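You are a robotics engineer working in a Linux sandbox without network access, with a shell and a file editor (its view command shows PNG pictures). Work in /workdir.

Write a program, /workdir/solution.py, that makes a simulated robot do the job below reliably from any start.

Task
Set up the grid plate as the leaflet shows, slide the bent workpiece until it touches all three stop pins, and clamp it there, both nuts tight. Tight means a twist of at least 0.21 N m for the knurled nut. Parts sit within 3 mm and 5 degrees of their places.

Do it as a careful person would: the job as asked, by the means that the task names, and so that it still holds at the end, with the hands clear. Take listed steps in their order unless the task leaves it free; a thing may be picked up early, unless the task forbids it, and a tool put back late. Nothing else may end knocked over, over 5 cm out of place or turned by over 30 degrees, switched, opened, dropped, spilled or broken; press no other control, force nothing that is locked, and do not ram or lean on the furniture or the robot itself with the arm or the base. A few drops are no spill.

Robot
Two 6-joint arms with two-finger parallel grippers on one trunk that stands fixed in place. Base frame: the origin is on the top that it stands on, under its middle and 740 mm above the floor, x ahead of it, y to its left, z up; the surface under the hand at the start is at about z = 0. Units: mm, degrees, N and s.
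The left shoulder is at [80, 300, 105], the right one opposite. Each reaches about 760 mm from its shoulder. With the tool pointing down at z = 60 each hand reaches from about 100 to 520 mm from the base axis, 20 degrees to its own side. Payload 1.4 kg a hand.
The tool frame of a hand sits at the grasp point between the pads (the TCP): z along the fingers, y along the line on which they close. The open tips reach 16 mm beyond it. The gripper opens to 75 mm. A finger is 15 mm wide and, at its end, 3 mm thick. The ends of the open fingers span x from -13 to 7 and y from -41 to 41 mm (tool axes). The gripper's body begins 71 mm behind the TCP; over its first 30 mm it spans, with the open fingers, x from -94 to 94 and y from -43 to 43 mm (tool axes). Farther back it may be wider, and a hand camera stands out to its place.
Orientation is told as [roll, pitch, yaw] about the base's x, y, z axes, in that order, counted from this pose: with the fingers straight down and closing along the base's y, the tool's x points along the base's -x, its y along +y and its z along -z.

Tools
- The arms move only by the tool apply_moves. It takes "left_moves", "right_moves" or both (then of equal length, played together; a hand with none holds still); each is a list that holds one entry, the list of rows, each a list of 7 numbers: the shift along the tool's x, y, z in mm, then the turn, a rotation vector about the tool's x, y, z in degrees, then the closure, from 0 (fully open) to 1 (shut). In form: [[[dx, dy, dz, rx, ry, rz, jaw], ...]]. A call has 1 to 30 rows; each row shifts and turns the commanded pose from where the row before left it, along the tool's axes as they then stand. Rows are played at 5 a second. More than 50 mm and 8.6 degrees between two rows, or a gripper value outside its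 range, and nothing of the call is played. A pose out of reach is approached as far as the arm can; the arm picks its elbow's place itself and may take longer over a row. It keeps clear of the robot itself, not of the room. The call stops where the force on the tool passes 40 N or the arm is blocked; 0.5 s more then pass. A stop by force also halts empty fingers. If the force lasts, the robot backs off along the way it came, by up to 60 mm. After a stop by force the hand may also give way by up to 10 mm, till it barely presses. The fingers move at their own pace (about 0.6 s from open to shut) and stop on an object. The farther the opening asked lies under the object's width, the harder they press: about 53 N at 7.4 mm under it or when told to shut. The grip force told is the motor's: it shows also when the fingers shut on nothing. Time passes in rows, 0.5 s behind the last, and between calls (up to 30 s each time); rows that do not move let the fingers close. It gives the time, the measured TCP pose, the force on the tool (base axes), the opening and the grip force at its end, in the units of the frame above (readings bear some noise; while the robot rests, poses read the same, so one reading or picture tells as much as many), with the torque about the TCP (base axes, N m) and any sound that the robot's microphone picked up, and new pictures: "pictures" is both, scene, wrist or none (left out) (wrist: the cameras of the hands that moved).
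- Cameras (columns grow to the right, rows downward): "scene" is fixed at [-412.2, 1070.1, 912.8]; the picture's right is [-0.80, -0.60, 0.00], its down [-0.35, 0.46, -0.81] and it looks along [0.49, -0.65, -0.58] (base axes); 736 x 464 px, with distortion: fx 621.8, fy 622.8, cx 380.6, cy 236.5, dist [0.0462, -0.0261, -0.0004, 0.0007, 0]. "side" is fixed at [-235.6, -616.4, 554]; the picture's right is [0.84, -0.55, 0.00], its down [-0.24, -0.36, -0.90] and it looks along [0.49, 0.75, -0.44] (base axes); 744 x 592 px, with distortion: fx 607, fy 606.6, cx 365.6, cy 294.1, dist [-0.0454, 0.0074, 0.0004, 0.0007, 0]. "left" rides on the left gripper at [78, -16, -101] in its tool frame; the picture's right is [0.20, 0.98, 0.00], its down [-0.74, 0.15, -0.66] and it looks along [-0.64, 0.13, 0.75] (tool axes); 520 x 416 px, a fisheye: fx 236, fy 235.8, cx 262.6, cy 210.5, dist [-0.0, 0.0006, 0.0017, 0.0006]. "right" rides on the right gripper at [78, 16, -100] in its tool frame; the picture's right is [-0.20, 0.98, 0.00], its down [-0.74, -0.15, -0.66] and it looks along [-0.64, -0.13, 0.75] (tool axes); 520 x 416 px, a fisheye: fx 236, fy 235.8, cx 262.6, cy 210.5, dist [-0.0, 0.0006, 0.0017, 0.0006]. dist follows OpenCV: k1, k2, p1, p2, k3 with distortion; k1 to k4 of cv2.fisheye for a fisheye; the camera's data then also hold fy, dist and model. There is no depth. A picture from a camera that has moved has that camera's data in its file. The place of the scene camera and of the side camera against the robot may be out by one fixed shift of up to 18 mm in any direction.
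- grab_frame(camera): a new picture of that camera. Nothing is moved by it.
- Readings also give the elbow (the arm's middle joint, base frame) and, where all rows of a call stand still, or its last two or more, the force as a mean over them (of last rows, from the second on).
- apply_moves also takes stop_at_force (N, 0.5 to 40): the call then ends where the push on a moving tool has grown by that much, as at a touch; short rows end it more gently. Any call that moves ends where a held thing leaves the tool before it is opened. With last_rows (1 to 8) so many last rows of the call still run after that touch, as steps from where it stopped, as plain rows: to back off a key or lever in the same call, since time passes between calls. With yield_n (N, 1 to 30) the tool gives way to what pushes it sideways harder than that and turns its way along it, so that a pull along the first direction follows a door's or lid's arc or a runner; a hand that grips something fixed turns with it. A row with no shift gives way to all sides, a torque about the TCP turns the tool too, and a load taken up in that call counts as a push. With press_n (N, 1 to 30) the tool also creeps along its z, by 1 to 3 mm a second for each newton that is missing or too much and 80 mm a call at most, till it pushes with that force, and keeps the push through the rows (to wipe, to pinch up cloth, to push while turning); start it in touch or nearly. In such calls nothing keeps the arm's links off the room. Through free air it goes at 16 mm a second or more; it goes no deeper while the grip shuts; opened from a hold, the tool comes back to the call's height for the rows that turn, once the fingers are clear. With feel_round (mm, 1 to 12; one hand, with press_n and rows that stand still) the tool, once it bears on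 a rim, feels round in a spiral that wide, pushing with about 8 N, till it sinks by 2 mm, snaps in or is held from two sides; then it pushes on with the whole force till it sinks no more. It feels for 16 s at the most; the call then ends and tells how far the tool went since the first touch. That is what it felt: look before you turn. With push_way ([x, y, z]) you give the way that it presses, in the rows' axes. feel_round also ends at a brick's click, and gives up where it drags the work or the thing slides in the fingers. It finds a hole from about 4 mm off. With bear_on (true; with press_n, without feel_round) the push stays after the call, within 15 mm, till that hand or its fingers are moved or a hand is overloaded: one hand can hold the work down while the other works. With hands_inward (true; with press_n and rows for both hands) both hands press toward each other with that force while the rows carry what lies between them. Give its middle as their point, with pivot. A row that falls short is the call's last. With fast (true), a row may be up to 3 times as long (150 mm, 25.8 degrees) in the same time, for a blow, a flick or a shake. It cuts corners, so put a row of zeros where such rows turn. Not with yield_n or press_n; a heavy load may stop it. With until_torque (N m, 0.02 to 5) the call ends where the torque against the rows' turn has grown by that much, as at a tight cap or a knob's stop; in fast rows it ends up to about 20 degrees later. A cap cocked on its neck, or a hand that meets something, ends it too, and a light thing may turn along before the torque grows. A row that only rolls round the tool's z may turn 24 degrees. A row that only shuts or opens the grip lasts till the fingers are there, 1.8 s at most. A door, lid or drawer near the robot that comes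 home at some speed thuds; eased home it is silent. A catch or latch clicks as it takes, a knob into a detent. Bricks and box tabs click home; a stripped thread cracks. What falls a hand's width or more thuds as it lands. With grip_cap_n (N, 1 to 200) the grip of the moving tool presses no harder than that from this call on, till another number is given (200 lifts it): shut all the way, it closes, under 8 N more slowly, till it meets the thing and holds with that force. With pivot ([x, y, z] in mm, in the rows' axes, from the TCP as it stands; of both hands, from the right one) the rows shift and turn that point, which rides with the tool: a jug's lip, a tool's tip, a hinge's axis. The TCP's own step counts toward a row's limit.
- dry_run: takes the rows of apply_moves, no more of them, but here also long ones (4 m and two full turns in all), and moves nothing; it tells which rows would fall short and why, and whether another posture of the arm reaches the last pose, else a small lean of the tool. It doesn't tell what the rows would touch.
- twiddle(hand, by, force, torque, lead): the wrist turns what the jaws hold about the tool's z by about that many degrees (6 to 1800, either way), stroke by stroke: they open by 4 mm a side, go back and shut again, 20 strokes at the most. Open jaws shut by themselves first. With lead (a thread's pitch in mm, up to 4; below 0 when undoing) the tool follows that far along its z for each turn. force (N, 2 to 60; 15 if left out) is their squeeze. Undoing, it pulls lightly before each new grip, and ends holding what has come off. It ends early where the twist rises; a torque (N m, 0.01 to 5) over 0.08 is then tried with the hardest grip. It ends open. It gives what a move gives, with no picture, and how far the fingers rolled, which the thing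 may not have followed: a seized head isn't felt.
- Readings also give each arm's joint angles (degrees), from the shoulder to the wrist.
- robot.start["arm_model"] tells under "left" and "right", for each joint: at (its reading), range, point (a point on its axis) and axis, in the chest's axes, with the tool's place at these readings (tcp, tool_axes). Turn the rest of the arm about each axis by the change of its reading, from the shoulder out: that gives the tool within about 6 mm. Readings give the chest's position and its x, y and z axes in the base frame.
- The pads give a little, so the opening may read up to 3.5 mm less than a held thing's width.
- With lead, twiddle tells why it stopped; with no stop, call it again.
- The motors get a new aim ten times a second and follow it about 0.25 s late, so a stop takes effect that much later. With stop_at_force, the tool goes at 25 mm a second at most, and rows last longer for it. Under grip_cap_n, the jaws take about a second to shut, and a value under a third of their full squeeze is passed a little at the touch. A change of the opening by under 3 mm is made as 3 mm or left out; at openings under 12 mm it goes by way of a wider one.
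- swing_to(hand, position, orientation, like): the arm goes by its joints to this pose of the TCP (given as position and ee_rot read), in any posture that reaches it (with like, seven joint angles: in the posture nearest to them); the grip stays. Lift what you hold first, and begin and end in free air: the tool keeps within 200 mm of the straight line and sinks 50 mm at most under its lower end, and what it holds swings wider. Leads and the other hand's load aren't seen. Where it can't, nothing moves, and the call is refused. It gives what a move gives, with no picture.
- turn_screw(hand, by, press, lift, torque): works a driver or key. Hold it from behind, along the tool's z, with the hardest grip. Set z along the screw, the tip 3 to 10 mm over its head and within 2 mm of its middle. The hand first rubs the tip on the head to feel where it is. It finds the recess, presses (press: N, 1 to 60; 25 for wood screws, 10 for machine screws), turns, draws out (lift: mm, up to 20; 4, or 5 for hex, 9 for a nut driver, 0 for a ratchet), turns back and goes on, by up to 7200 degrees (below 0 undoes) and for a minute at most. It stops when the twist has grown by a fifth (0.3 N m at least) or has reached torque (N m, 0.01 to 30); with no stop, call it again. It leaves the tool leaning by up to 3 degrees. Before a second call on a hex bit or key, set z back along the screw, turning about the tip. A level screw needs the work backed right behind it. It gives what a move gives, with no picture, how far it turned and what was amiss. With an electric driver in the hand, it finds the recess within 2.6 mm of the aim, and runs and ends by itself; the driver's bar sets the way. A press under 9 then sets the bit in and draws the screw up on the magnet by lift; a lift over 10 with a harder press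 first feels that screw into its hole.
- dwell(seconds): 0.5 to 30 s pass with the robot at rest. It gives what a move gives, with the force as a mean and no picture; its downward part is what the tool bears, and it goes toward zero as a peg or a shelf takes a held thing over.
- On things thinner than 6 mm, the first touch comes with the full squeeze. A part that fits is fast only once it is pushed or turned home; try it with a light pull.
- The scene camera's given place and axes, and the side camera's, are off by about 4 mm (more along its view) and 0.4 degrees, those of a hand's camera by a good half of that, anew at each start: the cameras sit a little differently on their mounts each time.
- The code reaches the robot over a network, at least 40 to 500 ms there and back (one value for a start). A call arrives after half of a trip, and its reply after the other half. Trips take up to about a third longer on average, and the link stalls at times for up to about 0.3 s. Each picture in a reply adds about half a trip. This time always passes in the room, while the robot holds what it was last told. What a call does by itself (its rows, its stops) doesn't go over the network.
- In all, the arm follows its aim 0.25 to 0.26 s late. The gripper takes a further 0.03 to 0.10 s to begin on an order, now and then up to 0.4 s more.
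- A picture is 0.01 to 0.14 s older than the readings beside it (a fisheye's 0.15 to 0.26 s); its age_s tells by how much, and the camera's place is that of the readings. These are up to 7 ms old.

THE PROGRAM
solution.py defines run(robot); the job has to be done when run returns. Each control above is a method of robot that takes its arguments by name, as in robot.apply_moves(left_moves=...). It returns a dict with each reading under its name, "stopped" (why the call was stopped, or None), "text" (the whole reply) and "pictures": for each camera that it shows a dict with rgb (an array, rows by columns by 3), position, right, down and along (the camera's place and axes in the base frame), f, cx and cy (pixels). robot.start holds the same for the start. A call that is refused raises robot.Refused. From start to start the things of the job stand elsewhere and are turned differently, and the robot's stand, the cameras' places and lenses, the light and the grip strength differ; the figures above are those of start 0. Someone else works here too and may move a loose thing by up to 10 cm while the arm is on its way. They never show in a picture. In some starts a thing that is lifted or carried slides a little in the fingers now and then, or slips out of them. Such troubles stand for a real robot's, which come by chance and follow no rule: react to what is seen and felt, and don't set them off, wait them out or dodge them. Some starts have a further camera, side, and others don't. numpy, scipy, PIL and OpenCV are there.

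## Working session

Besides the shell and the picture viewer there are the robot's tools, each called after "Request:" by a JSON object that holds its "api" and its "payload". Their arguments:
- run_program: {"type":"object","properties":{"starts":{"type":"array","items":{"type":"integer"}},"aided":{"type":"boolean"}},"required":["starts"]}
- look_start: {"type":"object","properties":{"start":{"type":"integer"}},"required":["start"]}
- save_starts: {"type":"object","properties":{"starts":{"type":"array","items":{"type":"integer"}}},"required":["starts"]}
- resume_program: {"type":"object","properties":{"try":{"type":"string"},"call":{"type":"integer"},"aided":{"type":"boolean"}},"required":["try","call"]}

Start 0 reads:
t: 0.0
left_position: [393.8, 295.0, 115.2]
left_ee_rot: [-0.5, 1.6, 0.1]
left_wrist_force: [-0.8, -0.6, -0.5]
left_wrist_torque: [-0.01, 0.01, -0.01]
left_width: 75.1
left_gripper_force: 0.1
left_joint angles: [0.5, 25.3, 0.0, 76.1, 80.2, 89.4, 0.6]
left_elbow: [193.1, 299.0, 344.0]
right_position: [397.2, -295.5, 119.4]
right_ee_rot: [0.4, 1.8, -0.1]
right_wrist_force: [-0.5, 1.0, -0.4]
right_wrist_torque: [0.0, 0.0, 0.02]
right_width: 75.1
right_gripper_force: 0.1
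right_joint angles: [0.5, 26.2, 0.0, 73.8, 81.7, 89.6, 0.6]
right_elbow: [197.0, -299.1, 342.2]
chest position: [-0.0, 0.1, 104.8]
chest axes: [[1.0, 0.0, 0.0], [0.0, 1.0, 0.0], [0.0, 0.0, 1.0]]
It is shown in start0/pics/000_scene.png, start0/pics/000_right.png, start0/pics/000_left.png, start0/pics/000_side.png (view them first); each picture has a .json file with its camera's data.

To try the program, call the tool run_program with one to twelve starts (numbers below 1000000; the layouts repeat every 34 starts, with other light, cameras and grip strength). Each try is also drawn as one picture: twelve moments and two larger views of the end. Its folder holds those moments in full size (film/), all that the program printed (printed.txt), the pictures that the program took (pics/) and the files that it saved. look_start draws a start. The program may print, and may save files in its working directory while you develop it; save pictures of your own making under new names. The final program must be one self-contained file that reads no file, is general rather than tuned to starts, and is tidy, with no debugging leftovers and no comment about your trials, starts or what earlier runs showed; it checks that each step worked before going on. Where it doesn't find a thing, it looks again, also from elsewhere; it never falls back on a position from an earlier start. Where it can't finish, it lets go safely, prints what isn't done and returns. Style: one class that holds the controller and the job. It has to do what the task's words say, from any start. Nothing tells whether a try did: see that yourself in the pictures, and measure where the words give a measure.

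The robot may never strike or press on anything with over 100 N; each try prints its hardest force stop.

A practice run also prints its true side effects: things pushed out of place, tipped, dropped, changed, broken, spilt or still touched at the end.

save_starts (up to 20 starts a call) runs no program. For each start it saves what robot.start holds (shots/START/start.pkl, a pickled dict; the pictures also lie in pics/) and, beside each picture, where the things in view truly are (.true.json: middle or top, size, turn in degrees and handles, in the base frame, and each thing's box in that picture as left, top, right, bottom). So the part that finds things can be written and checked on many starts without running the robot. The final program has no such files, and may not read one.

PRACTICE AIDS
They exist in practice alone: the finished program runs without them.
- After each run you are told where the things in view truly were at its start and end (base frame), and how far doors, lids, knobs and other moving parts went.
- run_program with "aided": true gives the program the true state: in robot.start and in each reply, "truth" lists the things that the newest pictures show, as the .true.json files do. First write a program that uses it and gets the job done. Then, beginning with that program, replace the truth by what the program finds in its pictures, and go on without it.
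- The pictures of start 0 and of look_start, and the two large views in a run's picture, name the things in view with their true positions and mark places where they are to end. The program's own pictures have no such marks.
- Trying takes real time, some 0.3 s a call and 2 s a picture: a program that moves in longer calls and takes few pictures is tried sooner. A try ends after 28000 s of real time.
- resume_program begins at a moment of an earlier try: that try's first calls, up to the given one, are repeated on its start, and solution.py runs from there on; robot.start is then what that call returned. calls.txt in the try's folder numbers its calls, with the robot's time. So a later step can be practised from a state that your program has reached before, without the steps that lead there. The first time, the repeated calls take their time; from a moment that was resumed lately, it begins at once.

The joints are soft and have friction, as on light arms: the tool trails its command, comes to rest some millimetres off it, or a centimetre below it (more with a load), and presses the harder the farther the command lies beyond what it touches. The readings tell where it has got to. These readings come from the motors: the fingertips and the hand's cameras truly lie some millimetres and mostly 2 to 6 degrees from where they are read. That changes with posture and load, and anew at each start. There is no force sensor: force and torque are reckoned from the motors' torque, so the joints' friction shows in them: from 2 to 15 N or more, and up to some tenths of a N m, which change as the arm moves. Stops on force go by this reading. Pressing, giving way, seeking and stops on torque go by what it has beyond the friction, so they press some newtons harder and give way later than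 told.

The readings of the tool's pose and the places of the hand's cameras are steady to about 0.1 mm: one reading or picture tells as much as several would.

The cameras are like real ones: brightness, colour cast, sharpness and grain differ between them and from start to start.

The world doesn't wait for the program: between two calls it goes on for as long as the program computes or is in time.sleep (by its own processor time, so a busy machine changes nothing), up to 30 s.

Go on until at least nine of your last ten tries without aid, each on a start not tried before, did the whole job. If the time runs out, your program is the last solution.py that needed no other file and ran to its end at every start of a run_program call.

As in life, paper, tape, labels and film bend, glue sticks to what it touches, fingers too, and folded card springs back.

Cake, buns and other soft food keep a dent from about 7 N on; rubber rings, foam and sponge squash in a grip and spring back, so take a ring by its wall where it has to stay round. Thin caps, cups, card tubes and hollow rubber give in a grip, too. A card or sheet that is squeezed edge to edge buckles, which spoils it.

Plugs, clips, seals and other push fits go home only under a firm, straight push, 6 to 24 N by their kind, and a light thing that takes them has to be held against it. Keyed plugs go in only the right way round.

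```bash
cd /workdir; ls -laR . | head -50; nproc; free -g; python3 -c "import cv2, scipy, numpy; print(cv2.__version__, scipy.__version__, numpy.__version__)"; python3 --version
```

```text
.:
total 16
drwxr-xr-x  4 agent agent 4096 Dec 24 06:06 .
drwxr-xr-x 22 root  root  4096 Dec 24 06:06 ..
drwxr-xr-x  2 agent agent 4096 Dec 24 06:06 pics
drwxr-xr-x  3 agent agent 4096 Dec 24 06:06 start0

./pics:
total 8
drwxr-xr-x 2 agent agent 4096 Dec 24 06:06 .
drwxr-xr-x 4 agent agent 4096 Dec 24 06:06 ..

./start0:
total 12
drwxr-xr-x 3 agent agent 4096 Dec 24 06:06 .
drwxr-xr-x 4 agent agent 4096 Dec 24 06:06 ..
drwxr-xr-x 2 agent agent 4096 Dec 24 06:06 pics

./start0/pics:
total 1716
drwxr-xr-x 2 agent agent   4096 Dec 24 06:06 .
drwxr-xr-x 3 agent agent   4096 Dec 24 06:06 ..
-rw-r--r-- 1 agent agent    268 Jan  1  1970 000_left.json
-rw-r--r-- 1 agent agent 342462 Jan  1  1970 000_left.png
-rw-r--r-- 1 agent agent    270 Jan  1  1970 000_right.json
-rw-r--r-- 1 agent agent 303457 Jan  1  1970 000_right.png
-rw-r--r-- 1 agent agent    277 Jan  1  1970 000_scene.json
-rw-r--r-- 1 agent agent 434414 Jan  1  1970 000_scene.png
-rw-r--r-- 1 agent agent    275 Jan  1  1970 000_side.json
-rw-r--r-- 1 agent agent 639025 Jan  1  1970 000_side.png
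2
               total        used        free      shared  buff/cache   available
Mem:               3           0           3           0           0           3
Swap:              0           0           0
4.12.0 1.16.1 2.3.5
Python 3.13.15
```

View /workdir/start0/pics/000_scene.png

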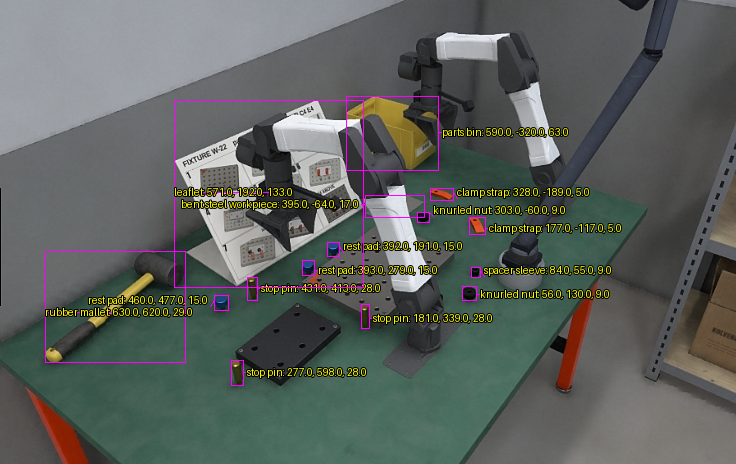

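View /workdir/start0/pics/000_side.png

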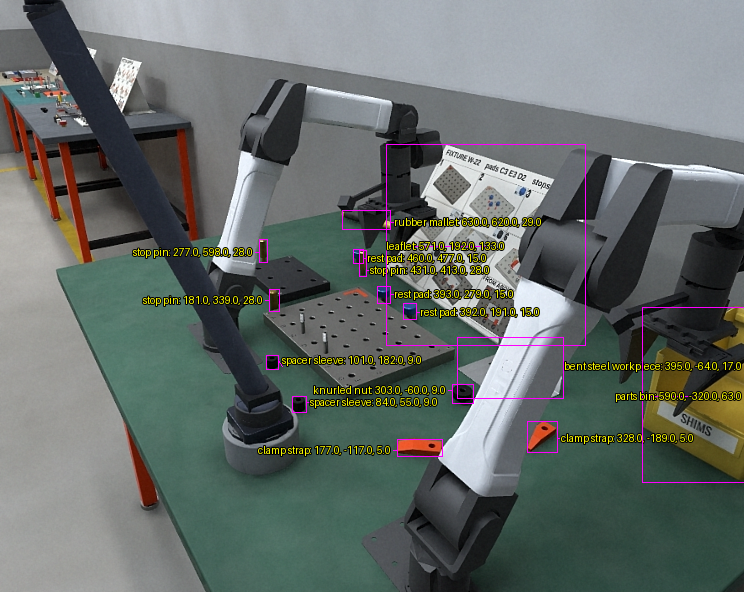

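View /workdir/start0/pics/000_left.png

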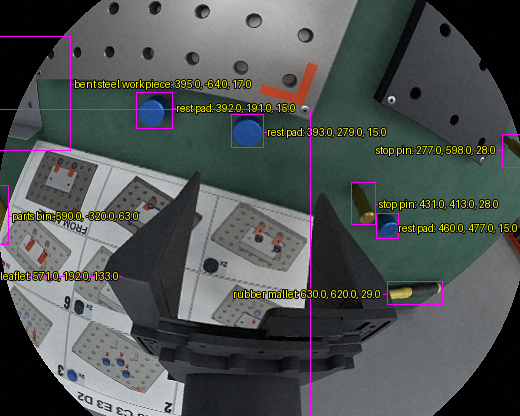

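View /workdir/start0/pics/000_right.png

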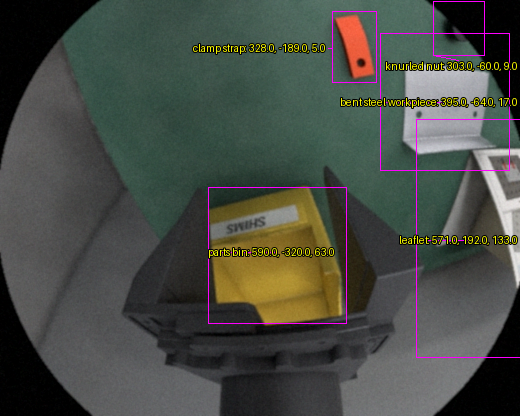

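Request:
{"api": "save_starts", "payload": {"starts": [0,1,2,3,4,5,6,7,8,9,10,11,12,13,14,15,16,17,18,19]}}

```text
shots/0: start.pkl, pics/000_scene.true.json, pics/000_right.true.json, pics/000_left.true.json, pics/000_side.true.json
shots/1: start.pkl, pics/000_scene.true.json, pics/000_right.true.json, pics/000_left.true.json, pics/000_side.true.json
shots/2: start.pkl, pics/000_scene.true.json, pics/000_right.true.json, pics/000_left.true.json, pics/000_side.true.json
shots/3: start.pkl, pics/000_scene.true.json, pics/000_right.true.json, pics/000_left.true.json, pics/000_side.true.json
shots/4: start.pkl, pics/000_scene.true.json, pics/000_right.true.json, pics/000_left.true.json, pics/000_side.true.json
shots/5: start.pkl, pics/000_scene.true.json, pics/000_right.true.json, pics/000_left.true.json, pics/000_side.true.json
shots/6: start.pkl, pics/000_scene.true.json, pics/000_right.true.json, pics/000_left.true.json, pics/000_side.true.json
shots/7: start.pkl, pics/000_scene.true.json, pics/000_right.true.json, pics/000_left.true.json, pics/000_side.true.json
shots/8: start.pkl, pics/000_scene.true.json, pics/000_right.true.json, pics/000_left.true.json, pics/000_side.true.json
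shots/9: start.pkl, pics/000_scene.true.json, pics/000_right.true.json, pics/000_left.true.json, pics/000_side.true.json
shots/10: start.pkl, pics/000_scene.true.json, pics/000_right.true.json, pics/000_left.true.json, pics/000_side.true.json
shots/11: start.pkl, pics/000_scene.true.json, pics/000_right.true.json, pics/000_left.true.json, pics/000_side.true.json
shots/12: start.pkl, pics/000_scene.true.json, pics/000_right.true.json, pics/000_left.true.json, pics/000_side.true.json
shots/13: start.pkl, pics/000_scene.true.json, pics/000_right.true.json, pics/000_left.true.json, pics/000_side.true.json
shots/14: start.pkl, pics/000_scene.true.json, pics/000_right.true.json, pics/000_left.true.json, pics/000_side.true.json
shots/15: start.pkl, pics/000_scene.true.json, pics/000_right.true.json, pics/000_left.true.json, pics/000_side.true.json
shots/16: start.pkl, pics/000_scene.true.json, pics/000_right.true.json, pics/000_left.true.json, pics/000_side.true.json
shots/17: start.pkl, pics/000_scene.true.json, pics/000_right.true.json, pics/000_left.true.json, pics/000_side.true.json
shots/18: start.pkl, pics/000_scene.true.json, pics/000_right.true.json, pics/000_left.true.json, pics/000_side.true.json
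shots/19: start.pkl, pics/000_scene.true.json, pics/000_right.true.json, pics/000_left.true.json, pics/000_side.true.json
```

```bash
cd /workdir; cat start0/pics/*.json; ls; ls shots | head -30; ls -R shots/0
```

```text
{"position": [318.6, 279.3, 217.9], "right": [-0.206, 0.9786, -0.0029], "down": [0.7567, 0.1613, 0.6336], "along": [0.6204, 0.1283, -0.7737], "f": 236.0, "cx": 262.6, "cy": 210.5, "fy": 235.8, "dist": [-0.0, 0.0006, 0.0017, 0.0006], "model": "fisheye", "age_s": 0.227}{"position": [322.7, -279.7, 222.3], "right": [0.2043, 0.9789, 0.0006], "down": [0.7582, -0.1587, 0.6324], "along": [0.6192, -0.1288, -0.7746], "f": 236.0, "cx": 262.6, "cy": 210.5, "fy": 235.8, "dist": [-0.0, 0.0006, 0.0017, 0.0006], "model": "fisheye", "age_s": 0.191}{"position": [-412.2, 1070.1, 912.8], "right": [-0.7983, -0.6022, 0.0], "down": [-0.3503, 0.4644, -0.8134], "along": [0.4898, -0.6493, -0.5817], "f": 621.8, "cx": 380.6, "cy": 236.5, "fy": 622.8, "dist": [0.0462, -0.0261, -0.0004, 0.0007, 0], "model": "radial", "age_s": 0.092}{"position": [-235.6, -616.4, 554.0], "right": [0.8367, -0.5477, 0.0], "down": [-0.2385, -0.3643, -0.9002], "along": [0.4931, 0.7532, -0.4354], "f": 607.0, "cx": 365.6, "cy": 294.1, "fy": 606.6, "dist": [-0.0454, 0.0074, 0.0004, 0.0007, 0], "model": "radial", "age_s": 0.064}pics
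shots
start0
0
1
10
11
12
13
14
15
16
17
18
19
2
3
4
5
6
7
8
9
shots/0:
pics
start.pkl

shots/0/pics:
000_left.json
000_left.png
000_left.true.json
000_right.json
000_right.png
000_right.true.json
000_scene.json
000_scene.png
000_scene.true.json
000_side.json
000_side.png
000_side.true.json
```

```bash
cd /workdir; for f in shots/0/pics/*.true.json; do echo $f; python3 -c "
import json,sys
d=json.load(open('$f'))
print(type(d))
if isinstance(d,list):
  for x in d: print(x)
else: print(d)
"; done; python3 -c "
import pickle
d=pickle.load(open('shots/0/start.pkl','rb'))
for k,v in d.items():
    if k=='pictures':
        for kk,vv in v.items(): print(kk,{a:(b if a!='rgb' else b.shape) for a,b in vv.items()})
    else: print(k,v)
"
```

```text
shots/0/pics/000_left.true.json
<class 'dict'>
{'time_s': 0.0, 'things': [{'name': 'rest pad', 'centre': [460.0, 477.0, 15.0], 'size': [26.0, 26.0, 29.0], 'yaw': -156.0, 'tilt': 0, 'foot_top_z': [0.0, 29.0], 'box': [376, 213, 398, 238]}, {'name': 'rest pad', 'centre': [392.0, 191.0, 15.0], 'size': [26.0, 26.0, 29.0], 'yaw': 142.0, 'tilt': 0, 'foot_top_z': [0.0, 29.0], 'box': [136, 92, 172, 128]}, {'name': 'rest pad', 'centre': [393.0, 279.0, 15.0], 'size': [26.0, 26.0, 29.0], 'yaw': 138.0, 'tilt': 0, 'foot_top_z': [0.0, 29.0], 'box': [231, 114, 263, 147]}, {'name': 'stop pin', 'centre': [277.0, 598.0, 28.0], 'size': [16.0, 16.0, 56.0], 'yaw': -51.0, 'tilt': 0, 'foot_top_z': [0.0, 56.0], 'box': [502, 134, 530, 167]}, {'name': 'stop pin', 'centre': [181.0, 339.0, 28.0], 'size': [16.0, 16.0, 56.0], 'yaw': 46.0, 'tilt': 0, 'foot_top_z': [0.0, 56.0]}, {'name': 'stop pin', 'centre': [431.0, 413.0, 28.0], 'size': [16.0, 16.0, 56.0], 'yaw': 0.0, 'tilt': 0, 'foot_top_z': [0.0, 56.0], 'box': [351, 182, 375, 224]}, {'name': 'bent steel workpiece',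 'centre': [395.0, -64.0, 17.0], 'size': [140.0, 90.0, 34.0], 'yaw': -92.0, 'tilt': 0, 'foot_top_z': [0.0, 34.0], 'box': [-2, 36, 70, 150]}, {'name': 'spacer sleeve', 'centre': [84.0, 55.0, 9.0], 'size': [19.0, 18.0, 17.0], 'yaw': -154.0, 'tilt': 0, 'foot_top_z': [0.0, 17.0]}, {'name': 'clamp strap', 'centre': [328.0, -189.0, 5.0], 'size': [22.0, 59.0, 10.0], 'yaw': 97.0, 'tilt': 0, 'foot_top_z': [0.0, 10.0]}, {'name': 'spacer sleeve', 'centre': [101.0, 182.0, 9.0], 'size': [19.0, 18.0, 17.0], 'yaw': 32.0, 'tilt': 0, 'foot_top_z': [0.0, 17.0]}, {'name': 'clamp strap', 'centre': [177.0, -117.0, 5.0], 'size': [22.0, 59.0, 10.0], 'yaw': 48.0, 'tilt': 0, 'foot_top_z': [0.0, 10.0]}, {'name': 'knurled nut', 'centre': [303.0, -60.0, 9.0], 'size': [30.0, 30.0, 17.0], 'yaw': 98.0, 'tilt': 0, 'foot_top_z': [0.0, 17.0]}, {'name': 'knurled nut', 'centre': [56.0, 130.0, 9.0], 'size': [30.0, 30.0, 17.0], 'yaw': 21.0, 'tilt': 0, 'foot_top_z': [0.0, 17.0]}, {'name': 'leaflet', 'centre': [571.0, 192.0, 133.0], 'size': [420.0, 193.0, 265.0], 'yaw': -94.0, 'tilt': 0, 'foot_top_z': [0.0, 265.0], 'box': [-3, 109, 310, 445]}, {'name': 'parts bin', 'centre': [590.0, -320.0, 63.0], 'size': [150.0, 235.0, 125.0], 'yaw': -87.0, 'tilt': 0, 'foot_top_z': [0.0, 125.0], 'handles': [[476.0, -326.0, 65.0]], 'box': [-6, 185, 8, 244]}, {'name': 'rubber mallet', 'centre': [630.0, 620.0, 29.0], 'size': [319.0, 101.0, 58.0], 'yaw': -82.0, 'tilt': 0, 'foot_top_z': [0.0, 58.0], 'handles': [[616.0, 719.0, 15.0]], 'box': [387, 281, 442, 304]}]}
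shots/0/pics/000_right.true.json
<class 'dict'>
{'time_s': 0.0, 'things': [{'name': 'rest pad', 'centre': [460.0, 477.0, 15.0], 'size': [26.0, 26.0, 29.0], 'yaw': -156.0, 'tilt': 0, 'foot_top_z': [0.0, 29.0]}, {'name': 'rest pad', 'centre': [392.0, 191.0, 15.0], 'size': [26.0, 26.0, 29.0], 'yaw': 142.0, 'tilt': 0, 'foot_top_z': [0.0, 29.0]}, {'name': 'rest pad', 'centre': [393.0, 279.0, 15.0], 'size': [26.0, 26.0, 29.0], 'yaw': 138.0, 'tilt': 0, 'foot_top_z': [0.0, 29.0]}, {'name': 'stop pin', 'centre': [277.0, 598.0, 28.0], 'size': [16.0, 16.0, 56.0], 'yaw': -51.0, 'tilt': 0, 'foot_top_z': [0.0, 56.0]}, {'name': 'stop pin', 'centre': [181.0, 339.0, 28.0], 'size': [16.0, 16.0, 56.0], 'yaw': 46.0, 'tilt': 0, 'foot_top_z': [0.0, 56.0]}, {'name': 'stop pin', 'centre': [431.0, 413.0, 28.0], 'size': [16.0, 16.0, 56.0], 'yaw': 0.0, 'tilt': 0, 'foot_top_z': [0.0, 56.0]}, {'name': 'bent steel workpiece', 'centre': [395.0, -64.0, 17.0], 'size': [140.0, 90.0, 34.0], 'yaw': -92.0, 'tilt': 0, 'foot_top_z': [0.0, 34.0], 'box': [380, 33, 509, 170]}, {'name': 'spacer sleeve', 'centre': [84.0, 55.0, 9.0], 'size': [19.0, 18.0, 17.0], 'yaw': -154.0, 'tilt': 0, 'foot_top_z': [0.0, 17.0]}, {'name': 'clamp strap', 'centre': [328.0, -189.0, 5.0], 'size': [22.0, 59.0, 10.0], 'yaw': 97.0, 'tilt': 0, 'foot_top_z': [0.0, 10.0], 'box': [332, 11, 376, 82]}, {'name': 'spacer sleeve', 'centre': [101.0, 182.0, 9.0], 'size': [19.0, 18.0, 17.0], 'yaw': 32.0, 'tilt': 0, 'foot_top_z': [0.0, 17.0]}, {'name': 'clamp strap', 'centre': [177.0, -117.0, 5.0], 'size': [22.0, 59.0, 10.0], 'yaw': 48.0, 'tilt': 0, 'foot_top_z': [0.0, 10.0]}, {'name': 'knurled nut', 'centre': [303.0, -60.0, 9.0], 'size': [30.0, 30.0, 17.0], 'yaw': 98.0, 'tilt': 0, 'foot_top_z': [0.0, 17.0], 'box': [433, 1, 484, 55]}, {'name': 'knurled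 nut', 'centre': [56.0, 130.0, 9.0], 'size': [30.0, 30.0, 17.0], 'yaw': 21.0, 'tilt': 0, 'foot_top_z': [0.0, 17.0]}, {'name': 'leaflet', 'centre': [571.0, 192.0, 133.0], 'size': [420.0, 193.0, 265.0], 'yaw': -94.0, 'tilt': 0, 'foot_top_z': [0.0, 265.0], 'box': [416, 119, 527, 357]}, {'name': 'parts bin', 'centre': [590.0, -320.0, 63.0], 'size': [150.0, 235.0, 125.0], 'yaw': -87.0, 'tilt': 0, 'foot_top_z': [0.0, 125.0], 'handles': [[476.0, -326.0, 65.0]], 'box': [208, 187, 346, 323]}, {'name': 'rubber mallet', 'centre': [630.0, 620.0, 29.0], 'size': [319.0, 101.0, 58.0], 'yaw': -82.0, 'tilt': 0, 'foot_top_z': [0.0, 58.0], 'handles': [[616.0, 719.0, 15.0]]}]}
shots/0/pics/000_scene.true.json
<class 'dict'>
{'time_s': 0.0, 'things': [{'name': 'rest pad', 'centre': [460.0, 477.0, 15.0], 'size': [26.0, 26.0, 29.0], 'yaw': -156.0, 'tilt': 0, 'foot_top_z': [0.0, 29.0], 'box': [214, 295, 228, 310]}, {'name': 'rest pad', 'centre': [392.0, 191.0, 15.0], 'size': [26.0, 26.0, 29.0], 'yaw': 142.0, 'tilt': 0, 'foot_top_z': [0.0, 29.0], 'box': [327, 242, 339, 256]}, {'name': 'rest pad', 'centre': [393.0, 279.0, 15.0], 'size': [26.0, 26.0, 29.0], 'yaw': 138.0, 'tilt': 0, 'foot_top_z': [0.0, 29.0], 'box': [302, 260, 314, 275]}, {'name': 'stop pin', 'centre': [277.0, 598.0, 28.0], 'size': [16.0, 16.0, 56.0], 'yaw': -51.0, 'tilt': 0, 'foot_top_z': [0.0, 56.0], 'box': [231, 360, 243, 385]}, {'name': 'stop pin', 'centre': [181.0, 339.0, 28.0], 'size': [16.0, 16.0, 56.0], 'yaw': 46.0, 'tilt': 0, 'foot_top_z': [0.0, 56.0], 'box': [361, 304, 369, 328]}, {'name': 'stop pin', 'centre': [431.0, 413.0, 28.0], 'size': [16.0, 16.0, 56.0], 'yaw': 0.0, 'tilt': 0, 'foot_top_z': [0.0, 56.0], 'box': [247, 277, 257, 300]}, {'name': 'bent steel workpiece', 'centre': [395.0, -64.0, 17.0], 'size': [140.0, 90.0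, 34.0], 'yaw': -92.0, 'tilt': 0, 'foot_top_z': [0.0, 34.0], 'box': [365, 195, 424, 217]}, {'name': 'spacer sleeve', 'centre': [84.0, 55.0, 9.0], 'size': [19.0, 18.0, 17.0], 'yaw': -154.0, 'tilt': 0, 'foot_top_z': [0.0, 17.0], 'box': [471, 267, 480, 277]}, {'name': 'clamp strap', 'centre': [328.0, -189.0, 5.0], 'size': [22.0, 59.0, 10.0], 'yaw': 97.0, 'tilt': 0, 'foot_top_z': [0.0, 10.0], 'box': [430, 188, 453, 200]}, {'name': 'spacer sleeve', 'centre': [101.0, 182.0, 9.0], 'size': [19.0, 18.0, 17.0], 'yaw': 32.0, 'tilt': 0, 'foot_top_z': [0.0, 17.0]}, {'name': 'clamp strap', 'centre': [177.0, -117.0, 5.0], 'size': [22.0, 59.0, 10.0], 'yaw': 48.0, 'tilt': 0, 'foot_top_z': [0.0, 10.0], 'box': [469, 217, 485, 234]}, {'name': 'knurled nut', 'centre': [303.0, -60.0, 9.0], 'size': [30.0, 30.0, 17.0], 'yaw': 98.0, 'tilt': 0, 'foot_top_z': [0.0, 17.0], 'box': [417, 212, 429, 222]}, {'name': 'knurled nut', 'centre': [56.0, 130.0, 9.0], 'size': [30.0, 30.0, 17.0], 'yaw': 21.0, 'tilt': 0, 'foot_top_z': [0.0, 17.0], 'box': [462, 286, 476, 300]}, {'name': 'leaflet', 'centre': [571.0, 192.0, 133.0], 'size': [420.0, 193.0, 265.0], 'yaw': -94.0, 'tilt': 0, 'foot_top_z': [0.0, 265.0], 'box': [174, 100, 363, 287]}, {'name': 'parts bin', 'centre': [590.0, -320.0, 63.0], 'size': [150.0, 235.0, 125.0], 'yaw': -87.0, 'tilt': 0, 'foot_top_z': [0.0, 125.0], 'handles': [[476.0, -326.0, 65.0]], 'box': [346, 96, 438, 170]}, {'name': 'rubber mallet', 'centre': [630.0, 620.0, 29.0], 'size': [319.0, 101.0, 58.0], 'yaw': -82.0, 'tilt': 0, 'foot_top_z': [0.0, 58.0], 'handles': [[616.0, 719.0, 15.0]], 'box': [45, 251, 185, 362]}]}
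shots/0/pics/000_side.true.json
<class 'dict'>
{'time_s': 0.0, 'things': [{'name': 'rest pad', 'centre': [460.0, 477.0, 15.0], 'size': [26.0, 26.0, 29.0], 'yaw': -156.0, 'tilt': 0, 'foot_top_z': [0.0, 29.0], 'box': [353, 249, 363, 263]}, {'name': 'rest pad', 'centre': [392.0, 191.0, 15.0], 'size': [26.0, 26.0, 29.0], 'yaw': 142.0, 'tilt': 0, 'foot_top_z': [0.0, 29.0], 'box': [403, 303, 416, 319]}, {'name': 'rest pad', 'centre': [393.0, 279.0, 15.0], 'size': [26.0, 26.0, 29.0], 'yaw': 138.0, 'tilt': 0, 'foot_top_z': [0.0, 29.0], 'box': [377, 286, 390, 303]}, {'name': 'stop pin', 'centre': [277.0, 598.0, 28.0], 'size': [16.0, 16.0, 56.0], 'yaw': -51.0, 'tilt': 0, 'foot_top_z': [0.0, 56.0], 'box': [259, 239, 267, 262]}, {'name': 'stop pin', 'centre': [181.0, 339.0, 28.0], 'size': [16.0, 16.0, 56.0], 'yaw': 46.0, 'tilt': 0, 'foot_top_z': [0.0, 56.0], 'box': [269, 289, 279, 311]}, {'name': 'stop pin', 'centre': [431.0, 413.0, 28.0], 'size': [16.0, 16.0, 56.0], 'yaw': 0.0, 'tilt': 0, 'foot_top_z': [0.0, 56.0], 'box': [359, 250, 366, 276]}, {'name': 'bent steel workpiece', 'centre': [395.0, -64.0, 17.0], 'size': [140.0, 90.0, 34.0], 'yaw': -92.0, 'tilt': 0, 'foot_top_z': [0.0, 34.0], 'box': [457, 337, 563, 398]}, {'name': 'spacer sleeve', 'centre': [84.0, 55.0, 9.0], 'size': [19.0, 18.0, 17.0], 'yaw': -154.0, 'tilt': 0, 'foot_top_z': [0.0, 17.0], 'box': [292, 396, 306, 412]}, {'name': 'clamp strap', 'centre': [328.0, -189.0, 5.0], 'size': [22.0, 59.0, 10.0], 'yaw': 97.0, 'tilt': 0, 'foot_top_z': [0.0, 10.0], 'box': [527, 421, 557, 452]}, {'name': 'spacer sleeve', 'centre': [101.0, 182.0, 9.0], 'size': [19.0, 18.0, 17.0], 'yaw': 32.0, 'tilt': 0, 'foot_top_z': [0.0, 17.0], 'box': [266, 355, 278, 369]}, {'name': 'clamp strap', 'centre': [177.0, -117.0, 5.0], 'size': [22.0, 59.0, 10.0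], 'yaw': 48.0, 'tilt': 0, 'foot_top_z': [0.0, 10.0], 'box': [397, 439, 442, 456]}, {'name': 'knurled nut', 'centre': [303.0, -60.0, 9.0], 'size': [30.0, 30.0, 17.0], 'yaw': 98.0, 'tilt': 0, 'foot_top_z': [0.0, 17.0], 'box': [452, 384, 473, 403]}, {'name': 'knurled nut', 'centre': [56.0, 130.0, 9.0], 'size': [30.0, 30.0, 17.0], 'yaw': 21.0, 'tilt': 0, 'foot_top_z': [0.0, 17.0]}, {'name': 'leaflet', 'centre': [571.0, 192.0, 133.0], 'size': [420.0, 193.0, 265.0], 'yaw': -94.0, 'tilt': 0, 'foot_top_z': [0.0, 265.0], 'box': [386, 144, 585, 345]}, {'name': 'parts bin', 'centre': [590.0, -320.0, 63.0], 'size': [150.0, 235.0, 125.0], 'yaw': -87.0, 'tilt': 0, 'foot_top_z': [0.0, 125.0], 'handles': [[476.0, -326.0, 65.0]], 'box': [642, 307, 751, 482]}, {'name': 'rubber mallet', 'centre': [630.0, 620.0, 29.0], 'size': [319.0, 101.0, 58.0], 'yaw': -82.0, 'tilt': 0, 'foot_top_z': [0.0, 58.0], 'handles': [[616.0, 719.0, 15.0]], 'box': [342, 210, 390, 229]}]}
stopped None
text t: 0.0
left_position: [393.8, 295.0, 115.2]
left_ee_rot: [-0.5, 1.6, 0.1]
left_wrist_force: [-0.8, -0.6, -0.5]
left_wrist_torque: [-0.01, 0.01, -0.01]
left_width: 75.1
left_gripper_force: 0.1
left_joint angles: [0.5, 25.3, 0.0, 76.1, 80.2, 89.4, 0.6]
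left_elbow: [193.1, 299.0, 344.0]
right_position: [397.2, -295.5, 119.4]
right_ee_rot: [0.4, 1.8, -0.1]
right_wrist_force: [-0.5, 1.0, -0.4]
right_wrist_torque: [0.0, 0.0, 0.02]
right_width: 75.1
right_gripper_force: 0.1
right_joint angles: [0.5, 26.2, 0.0, 73.8, 81.7, 89.6, 0.6]
right_elbow: [197.0, -299.1, 342.2]
chest position: [-0.0, 0.1, 104.8]
chest axes: [[1.0, 0.0, 0.0], [0.0, 1.0, 0.0], [0.0, 0.0, 1.0]]
t 0.0
left_position [393.8, 295.0, 115.2]
left_ee_rot [-0.5, 1.6, 0.1]
left_wrist_force [-0.8, -0.6, -0.5]
left_wrist_torque [-0.01, 0.01, -0.01]
left_width 75.1
left_gripper_force 0.1
left_joint angles [0.5, 25.3, 0.0, 76.1, 80.2, 89.4, 0.6]
left_elbow [193.1, 299.0, 344.0]
right_position [397.2, -295.5, 119.4]
right_ee_rot [0.4, 1.8, -0.1]
right_wrist_force [-0.5, 1.0, -0.4]
right_wrist_torque [0.0, 0.0, 0.02]
right_width 75.1
right_gripper_force 0.1
right_joint angles [0.5, 26.2, 0.0, 73.8, 81.7, 89.6, 0.6]
right_elbow [197.0, -299.1, 342.2]
chest position [-0.0, 0.1, 104.8]
chest axes [[1.0, 0.0, 0.0], [0.0, 1.0, 0.0], [0.0, 0.0, 1.0]]
scene {'position': array([-412.2, 1070.1,  912.8]), 'right': array([-0.7983, -0.6022,  0.    ]), 'down': array([-0.3503,  0.4644, -0.8134]), 'along': array([ 0.4898, -0.6493, -0.5817]), 'f': 621.8, 'cx': 380.6, 'cy': 236.5, 'fy': 622.8, 'dist': array([ 0.0462, -0.0261, -0.0004,  0.0007,  0.    ]), 'model': 'radial', 'age_s': 0.092, 'rgb': (464, 736, 3)}
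right {'position': array([ 322.7, -279.7,  222.3]), 'right': array([2.043e-01, 9.789e-01, 6.000e-04]), 'down': array([ 0.7582, -0.1587,  0.6324]), 'along': array([ 0.6192, -0.1288, -0.7746]), 'f': 236.0, 'cx': 262.6, 'cy': 210.5, 'fy': 235.8, 'dist': array([-0.    ,  0.0006,  0.0017,  0.0006]), 'model': 'fisheye', 'age_s': 0.191, 'rgb': (416, 520, 3)}
left {'position': array([318.6, 279.3, 217.9]), 'right': array([-0.206 ,  0.9786, -0.0029]), 'down': array([0.7567, 0.1613, 0.6336]), 'along': array([ 0.6204,  0.1283, -0.7737]), 'f': 236.0, 'cx': 262.6, 'cy': 210.5, 'fy': 235.8, 'dist': array([-0.    ,  0.0006,  0.0017,  0.0006]), 'model': 'fisheye', 'age_s': 0.227, 'rgb': (416, 520, 3)}
side {'position': array([-235.6, -616.4,  554. ]), 'right': array([ 0.8367, -0.5477,  0.    ]), 'down': array([-0.2385, -0.3643, -0.9002]), 'along': array([ 0.4931,  0.7532, -0.4354]), 'f': 607.0, 'cx': 365.6, 'cy': 294.1, 'fy': 606.6, 'dist': array([-0.0454,  0.0074,  0.0004,  0.0007,  0.    ]), 'model': 'radial', 'age_s': 0.064, 'rgb': (592, 744, 3)}
arm_model {'left': {'at': [0.5, 25.28, 0.0, 76.12, 80.23, 89.45, 0.63], 'range': [[-148.0, 173.0], [-88.0, 118.0], [0.0, 0.0], [2.0, 175.0], [-88.0, 88.0], [2.0, 178.0], [-118.0, 118.0]], 'point': [[60.0, 300.0, -40.9], [80.0, 299.8, 0.0], [80.0, 299.8, 0.0], [192.7, 298.8, 238.8], [444.7, 296.6, 249.2], [482.1, 296.3, 174.1], [441.6, 296.3, 139.9]], 'axis': [[0.0, 0.0, -1.0], [0.0087, 1.0, 0.0], [0.0, 0.0, 0.0], [0.0087, 1.0, 0.0], [0.0087, 1.0, 0.0], [0.9996, -0.0087, -0.0284], [0.0285, 0.0094, 0.9996]], 'slides': [False, False, False, False, False, False, False], 'tcp': [393.9, 295.0, 10.2], 'tool_axes': [[-0.9996, -0.0023, 0.0285], [-0.0026, 1.0, -0.0093], [-0.0285, -0.0094, -0.9996]]}, 'right': {'at': [0.5, 26.23, 0.0, 73.81, 81.7, 89.59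, 0.62], 'range': [[-148.0, 173.0], [-88.0, 118.0], [0.0, 0.0], [2.0, 175.0], [-88.0, 88.0], [2.0, 178.0], [-118.0, 118.0]], 'point': [[60.0, -300.0, -40.9], [80.0, -299.8, 0.0], [80.0, -299.8, 0.0], [196.7, -298.8, 236.8], [448.4, -296.6, 253.2], [485.6, -296.3, 178.0], [445.1, -296.4, 144.0]], 'axis': [[0.0, 0.0, 1.0], [-0.0088, 1.0, 0.0], [0.0, 0.0, 0.0], [-0.0088, 1.0, 0.0], [-0.0088, 1.0, 0.0], [-0.9995, -0.0088, 0.0305], [-0.0305, 0.0068, -0.9995]], 'slides': [False, False, False, False, False, False, False], 'tcp': [397.1, -295.4, 14.4], 'tool_axes': [[-0.9995, 0.002, 0.0305], [0.0022, 1.0, 0.0067], [-0.0305, 0.0068, -0.9995]]}}
```

Request:
{"api": "save_starts", "payload": {"starts": [20,21,22,23,24,25,26,27,28,29,30,31,32,33]}}

```text
shots/20: start.pkl, pics/000_scene.true.json, pics/000_right.true.json, pics/000_left.true.json, pics/000_side.true.json
shots/21: start.pkl, pics/000_scene.true.json, pics/000_right.true.json, pics/000_left.true.json, pics/000_side.true.json
shots/22: start.pkl, pics/000_scene.true.json, pics/000_right.true.json, pics/000_left.true.json, pics/000_side.true.json
shots/23: start.pkl, pics/000_scene.true.json, pics/000_right.true.json, pics/000_left.true.json, pics/000_side.true.json
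shots/24: start.pkl, pics/000_scene.true.json, pics/000_right.true.json, pics/000_left.true.json, pics/000_side.true.json
shots/25: start.pkl, pics/000_scene.true.json, pics/000_right.true.json, pics/000_left.true.json, pics/000_side.true.json
shots/26: start.pkl, pics/000_scene.true.json, pics/000_right.true.json, pics/000_left.true.json, pics/000_side.true.json
shots/27: start.pkl, pics/000_scene.true.json, pics/000_right.true.json, pics/000_left.true.json, pics/000_side.true.json
shots/28: start.pkl, pics/000_scene.true.json, pics/000_right.true.json, pics/000_left.true.json, pics/000_side.true.json
shots/29: start.pkl, pics/000_scene.true.json, pics/000_right.true.json, pics/000_left.true.json, pics/000_side.true.json
shots/30: start.pkl, pics/000_scene.true.json, pics/000_right.true.json, pics/000_left.true.json, pics/000_side.true.json
shots/31: start.pkl, pics/000_scene.true.json, pics/000_right.true.json, pics/000_left.true.json, pics/000_side.true.json
shots/32: start.pkl, pics/000_scene.true.json, pics/000_right.true.json, pics/000_left.true.json, pics/000_side.true.json
shots/33: start.pkl, pics/000_scene.true.json, pics/000_right.true.json, pics/000_left.true.json, pics/000_side.true.json
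```

```bash
cd /workdir; mkdir -p tmp; cat > dev_util.py <<'E'
import pickle, json, numpy as np, cv2
from PIL import Image
def load(s): return pickle.load(open(f'/workdir/shots/{s}/start.pkl','rb'))
def truth(s): return json.load(open(f'/workdir/shots/{s}/pics/000_scene.true.json'))['things']
def save(p,im): Image.fromarray(im).save(p)
def tile(ims,cols):
    h=max(i.shape[0] for i in ims); w=max(i.shape[1] for i in ims)
    rows=(len(ims)+cols-1)//cols
    out=np.zeros((rows*h,cols*w,3),np.uint8)
    for k,i in enumerate(ims):
        if i.ndim==2: i=np.dstack([i]*3)
        r,c=divmod(k,cols); out[r*h:r*h+i.shape[0],c*w:c*w+i.shape[1]]=i
    return out
E
python3 -c "
from dev_util import *
ims=[load(s)['pictures']['scene']['rgb'] for s in range(1,7)]
save('tmp/a.png',tile(ims,2))
ims=[load(s)['pictures']['side']['rgb'] for s in range(1,7)]
save('tmp/b.png',tile(ims,2))
for s in range(34):
    d=load(s)
    print(s,[(k,v['rgb'].shape[:2],np.round(v['position']).tolist(),v['f']) for k,v in d['pictures'].items()])
"
```

```text
0 [('scene', (464, 736), [-412.0, 1070.0, 913.0], 621.8), ('right', (416, 520), [323.0, -280.0, 222.0], 236.0), ('left', (416, 520), [319.0, 279.0, 218.0], 236.0), ('side', (592, 744), [-236.0, -616.0, 554.0], 607.0)]
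1 [('scene', (464, 736), [543.0, 935.0, 787.0], 439.5), ('right', (416, 520), [322.0, -281.0, 222.0], 236.0), ('left', (416, 520), [320.0, 280.0, 215.0], 236.0), ('side', (592, 744), [-127.0, 444.0, 1486.0], 676.5)]
2 [('scene', (464, 736), [537.0, -877.0, 906.0], 467.9), ('right', (416, 520), [110.0, -611.0, 218.0], 236.0), ('left', (416, 520), [228.0, 280.0, 236.0], 236.0), ('side', (592, 744), [66.0, -177.0, 1129.0], 534.3)]
3 [('scene', (464, 736), [-422.0, -438.0, 1175.0], 621.8), ('right', (416, 520), [319.0, -280.0, 228.0], 236.0), ('left', (416, 520), [320.0, 280.0, 220.0], 236.0), ('side', (592, 744), [42.0, 392.0, 1178.0], 461.9)]
4 [('scene', (464, 736), [-268.0, -831.0, 1066.0], 621.8), ('right', (416, 520), [321.0, -280.0, 222.0], 236.0), ('left', (416, 520), [320.0, 280.0, 214.0], 236.0), ('side', (592, 744), [-54.0, 214.0, 1056.0], 624.7)]
5 [('scene', (464, 736), [-140.0, -342.0, 868.0], 488.8), ('right', (416, 520), [322.0, -281.0, 222.0], 236.0), ('left', (416, 520), [318.0, 280.0, 217.0], 236.0), ('side', (592, 744), [82.0, 193.0, 1124.0], 626.9)]
6 [('scene', (464, 736), [96.0, -763.0, 1047.0], 621.8), ('right', (416, 520), [322.0, -280.0, 222.0], 236.0), ('left', (416, 520), [320.0, 280.0, 220.0], 236.0), ('side', (592, 744), [-159.0, 297.0, 1352.0], 761.1)]
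7 [('scene', (464, 736), [-136.0, -534.0, 964.0], 402.5), ('right', (416, 520), [322.0, -281.0, 223.0], 236.0), ('left', (416, 520), [321.0, 280.0, 213.0], 236.0), ('side', (592, 744), [-133.0, 123.0, 1099.0], 597.0)]
8 [('scene', (464, 736), [-185.0, 502.0, 906.0], 522.6), ('right', (416, 520), [320.0, -281.0, 228.0], 236.0), ('left', (416, 520), [320.0, 279.0, 219.0], 236.0), ('side', (592, 744), [-84.0, -280.0, 1400.0], 666.9)]
9 [('scene', (464, 736), [-275.0, -354.0, 864.0], 621.8), ('right', (416, 520), [321.0, -279.0, 224.0], 236.0), ('left', (416, 520), [320.0, 280.0, 215.0], 236.0), ('side', (592, 744), [-156.0, 94.0, 1438.0], 761.1)]
10 [('scene', (464, 736), [-29.0, -898.0, 882.0], 621.8), ('right', (416, 520), [323.0, -279.0, 222.0], 236.0), ('left', (416, 520), [321.0, 279.0, 214.0], 236.0), ('side', (592, 744), [206.0, -43.0, 1050.0], 690.5)]
11 [('scene', (464, 736), [436.0, 36.0, 1098.0], 454.1), ('right', (416, 520), [322.0, -281.0, 224.0], 236.0), ('left', (416, 520), [228.0, 280.0, 235.0], 236.0), ('side', (592, 744), [131.0, -522.0, 1433.0], 721.6)]
12 [('scene', (464, 736), [-192.0, -428.0, 810.0], 620.5), ('right', (416, 520), [323.0, -280.0, 222.0], 236.0), ('left', (416, 520), [318.0, 279.0, 218.0], 236.0), ('side', (592, 744), [-161.0, -125.0, 1400.0], 761.1)]
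13 [('scene', (464, 736), [540.0, 867.0, 788.0], 566.3), ('right', (416, 520), [320.0, -279.0, 224.0], 236.0), ('left', (416, 520), [318.0, 280.0, 219.0], 236.0), ('side', (592, 744), [-15.0, 188.0, 1158.0], 638.6)]
14 [('scene', (464, 736), [-80.0, -485.0, 904.0], 483.9), ('right', (416, 520), [321.0, -280.0, 222.0], 236.0), ('left', (416, 520), [321.0, 280.0, 214.0], 236.0), ('side', (592, 744), [-157.0, -57.0, 1402.0], 761.1)]
15 [('scene', (464, 736), [-262.0, -716.0, 709.0], 521.8), ('right', (416, 520), [323.0, -281.0, 222.0], 236.0), ('left', (416, 520), [320.0, 279.0, 214.0], 236.0), ('side', (592, 744), [46.0, 72.0, 1105.0], 476.0)]
16 [('scene', (464, 736), [-392.0, 762.0, 686.0], 621.8), ('right', (416, 520), [323.0, -280.0, 222.0], 236.0), ('left', (416, 520), [321.0, 279.0, 214.0], 236.0), ('side', (592, 744), [-10.0, -458.0, 936.0], 710.5)]
17 [('scene', (464, 736), [-197.0, 402.0, 856.0], 514.2), ('right', (416, 520), [322.0, -280.0, 223.0], 236.0), ('left', (416, 520), [320.0, 280.0, 215.0], 236.0), ('side', (592, 744), [-46.0, -409.0, 1406.0], 761.1)]
18 [('scene', (464, 736), [-137.0, -634.0, 955.0], 447.9), ('right', (416, 520), [322.0, -279.0, 222.0], 236.0), ('left', (416, 520), [321.0, 280.0, 214.0], 236.0), ('side', (592, 744), [-114.0, -145.0, 1480.0], 761.1)]
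19 [('scene', (464, 736), [-36.0, 500.0, 899.0], 443.6), ('right', (416, 520), [324.0, -279.0, 222.0], 236.0), ('left', (416, 520), [321.0, 279.0, 210.0], 236.0), ('side', (592, 744), [-146.0, -31.0, 1352.0], 761.1)]
20 [('scene', (464, 736), [671.0, 526.0, 876.0], 423.6), ('right', (416, 520), [321.0, -281.0, 224.0], 236.0), ('left', (416, 520), [320.0, 280.0, 216.0], 236.0), ('side', (592, 744), [88.0, -150.0, 1063.0], 572.4)]
21 [('scene', (464, 736), [-184.0, -671.0, 811.0], 569.0), ('right', (416, 520), [323.0, -280.0, 222.0], 236.0), ('left', (416, 520), [321.0, 280.0, 214.0], 236.0), ('side', (592, 744), [-74.0, 10.0, 1488.0], 761.1)]
22 [('scene', (464, 736), [-83.0, -14.0, 614.0], 302.9), ('right', (416, 520), [320.0, -281.0, 228.0], 236.0), ('left', (416, 520), [321.0, 280.0, 219.0], 236.0), ('side', (592, 744), [310.0, -297.0, 1480.0], 688.1)]
23 [('scene', (464, 736), [-232.0, 808.0, 705.0], 534.4), ('right', (416, 520), [322.0, -280.0, 223.0], 236.0), ('left', (416, 520), [320.0, 280.0, 216.0], 236.0), ('side', (592, 744), [-59.0, 129.0, 1124.0], 601.8)]
24 [('scene', (464, 736), [-260.0, 330.0, 831.0], 468.9), ('right', (416, 520), [320.0, -280.0, 224.0], 236.0), ('left', (416, 520), [319.0, 280.0, 216.0], 236.0), ('side', (592, 744), [-144.0, -239.0, 1062.0], 600.5)]
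25 [('scene', (464, 736), [-221.0, -866.0, 744.0], 515.7), ('right', (416, 520), [322.0, -279.0, 222.0], 236.0), ('left', (416, 520), [321.0, 280.0, 214.0], 236.0), ('side', (592, 744), [-140.0, -564.0, 1412.0], 761.1)]
26 [('scene', (464, 736), [-265.0, -356.0, 912.0], 621.8), ('right', (416, 520), [322.0, -280.0, 222.0], 236.0), ('left', (416, 520), [319.0, 280.0, 215.0], 236.0), ('side', (592, 744), [-235.0, 169.0, 1426.0], 761.1)]
27 [('scene', (464, 736), [-322.0, -678.0, 647.0], 599.5), ('right', (416, 520), [322.0, -279.0, 222.0], 236.0), ('left', (416, 520), [320.0, 280.0, 214.0], 236.0), ('side', (592, 744), [41.0, 73.0, 1061.0], 470.3)]
28 [('scene', (464, 736), [-44.0, 1016.0, 1103.0], 575.8), ('right', (416, 520), [322.0, -279.0, 222.0], 236.0), ('left', (416, 520), [321.0, 279.0, 214.0], 236.0), ('side', (592, 744), [-83.0, 356.0, 1413.0], 761.1)]
29 [('scene', (464, 736), [-318.0, 401.0, 840.0], 553.7), ('right', (416, 520), [324.0, -281.0, 230.0], 236.0), ('left', (416, 520), [319.0, 279.0, 228.0], 236.0), ('side', (592, 744), [20.0, -114.0, 1105.0], 761.1)]
30 [('scene', (464, 736), [326.0, 938.0, 665.0], 537.1), ('right', (416, 520), [322.0, -281.0, 225.0], 236.0), ('left', (416, 520), [319.0, 279.0, 218.0], 236.0), ('side', (592, 744), [-124.0, 68.0, 1452.0], 761.1)]
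31 [('scene', (464, 736), [-286.0, -484.0, 613.0], 621.8), ('right', (416, 520), [321.0, -280.0, 223.0], 236.0), ('left', (416, 520), [321.0, 280.0, 221.0], 236.0), ('side', (592, 744), [-97.0, 358.0, 1358.0], 761.1)]
32 [('scene', (464, 736), [-347.0, 1207.0, 1535.0], 621.8), ('right', (416, 520), [321.0, -279.0, 223.0], 236.0), ('left', (416, 520), [320.0, 279.0, 216.0], 236.0), ('side', (592, 744), [-5.0, 116.0, 1169.0], 578.5)]
33 [('scene', (464, 736), [-286.0, -361.0, 823.0], 570.3), ('right', (416, 520), [321.0, -279.0, 222.0], 236.0), ('left', (416, 520), [320.0, 280.0, 214.0], 236.0), ('side', (592, 744), [-127.0, 556.0, 1463.0], 761.1)]
```

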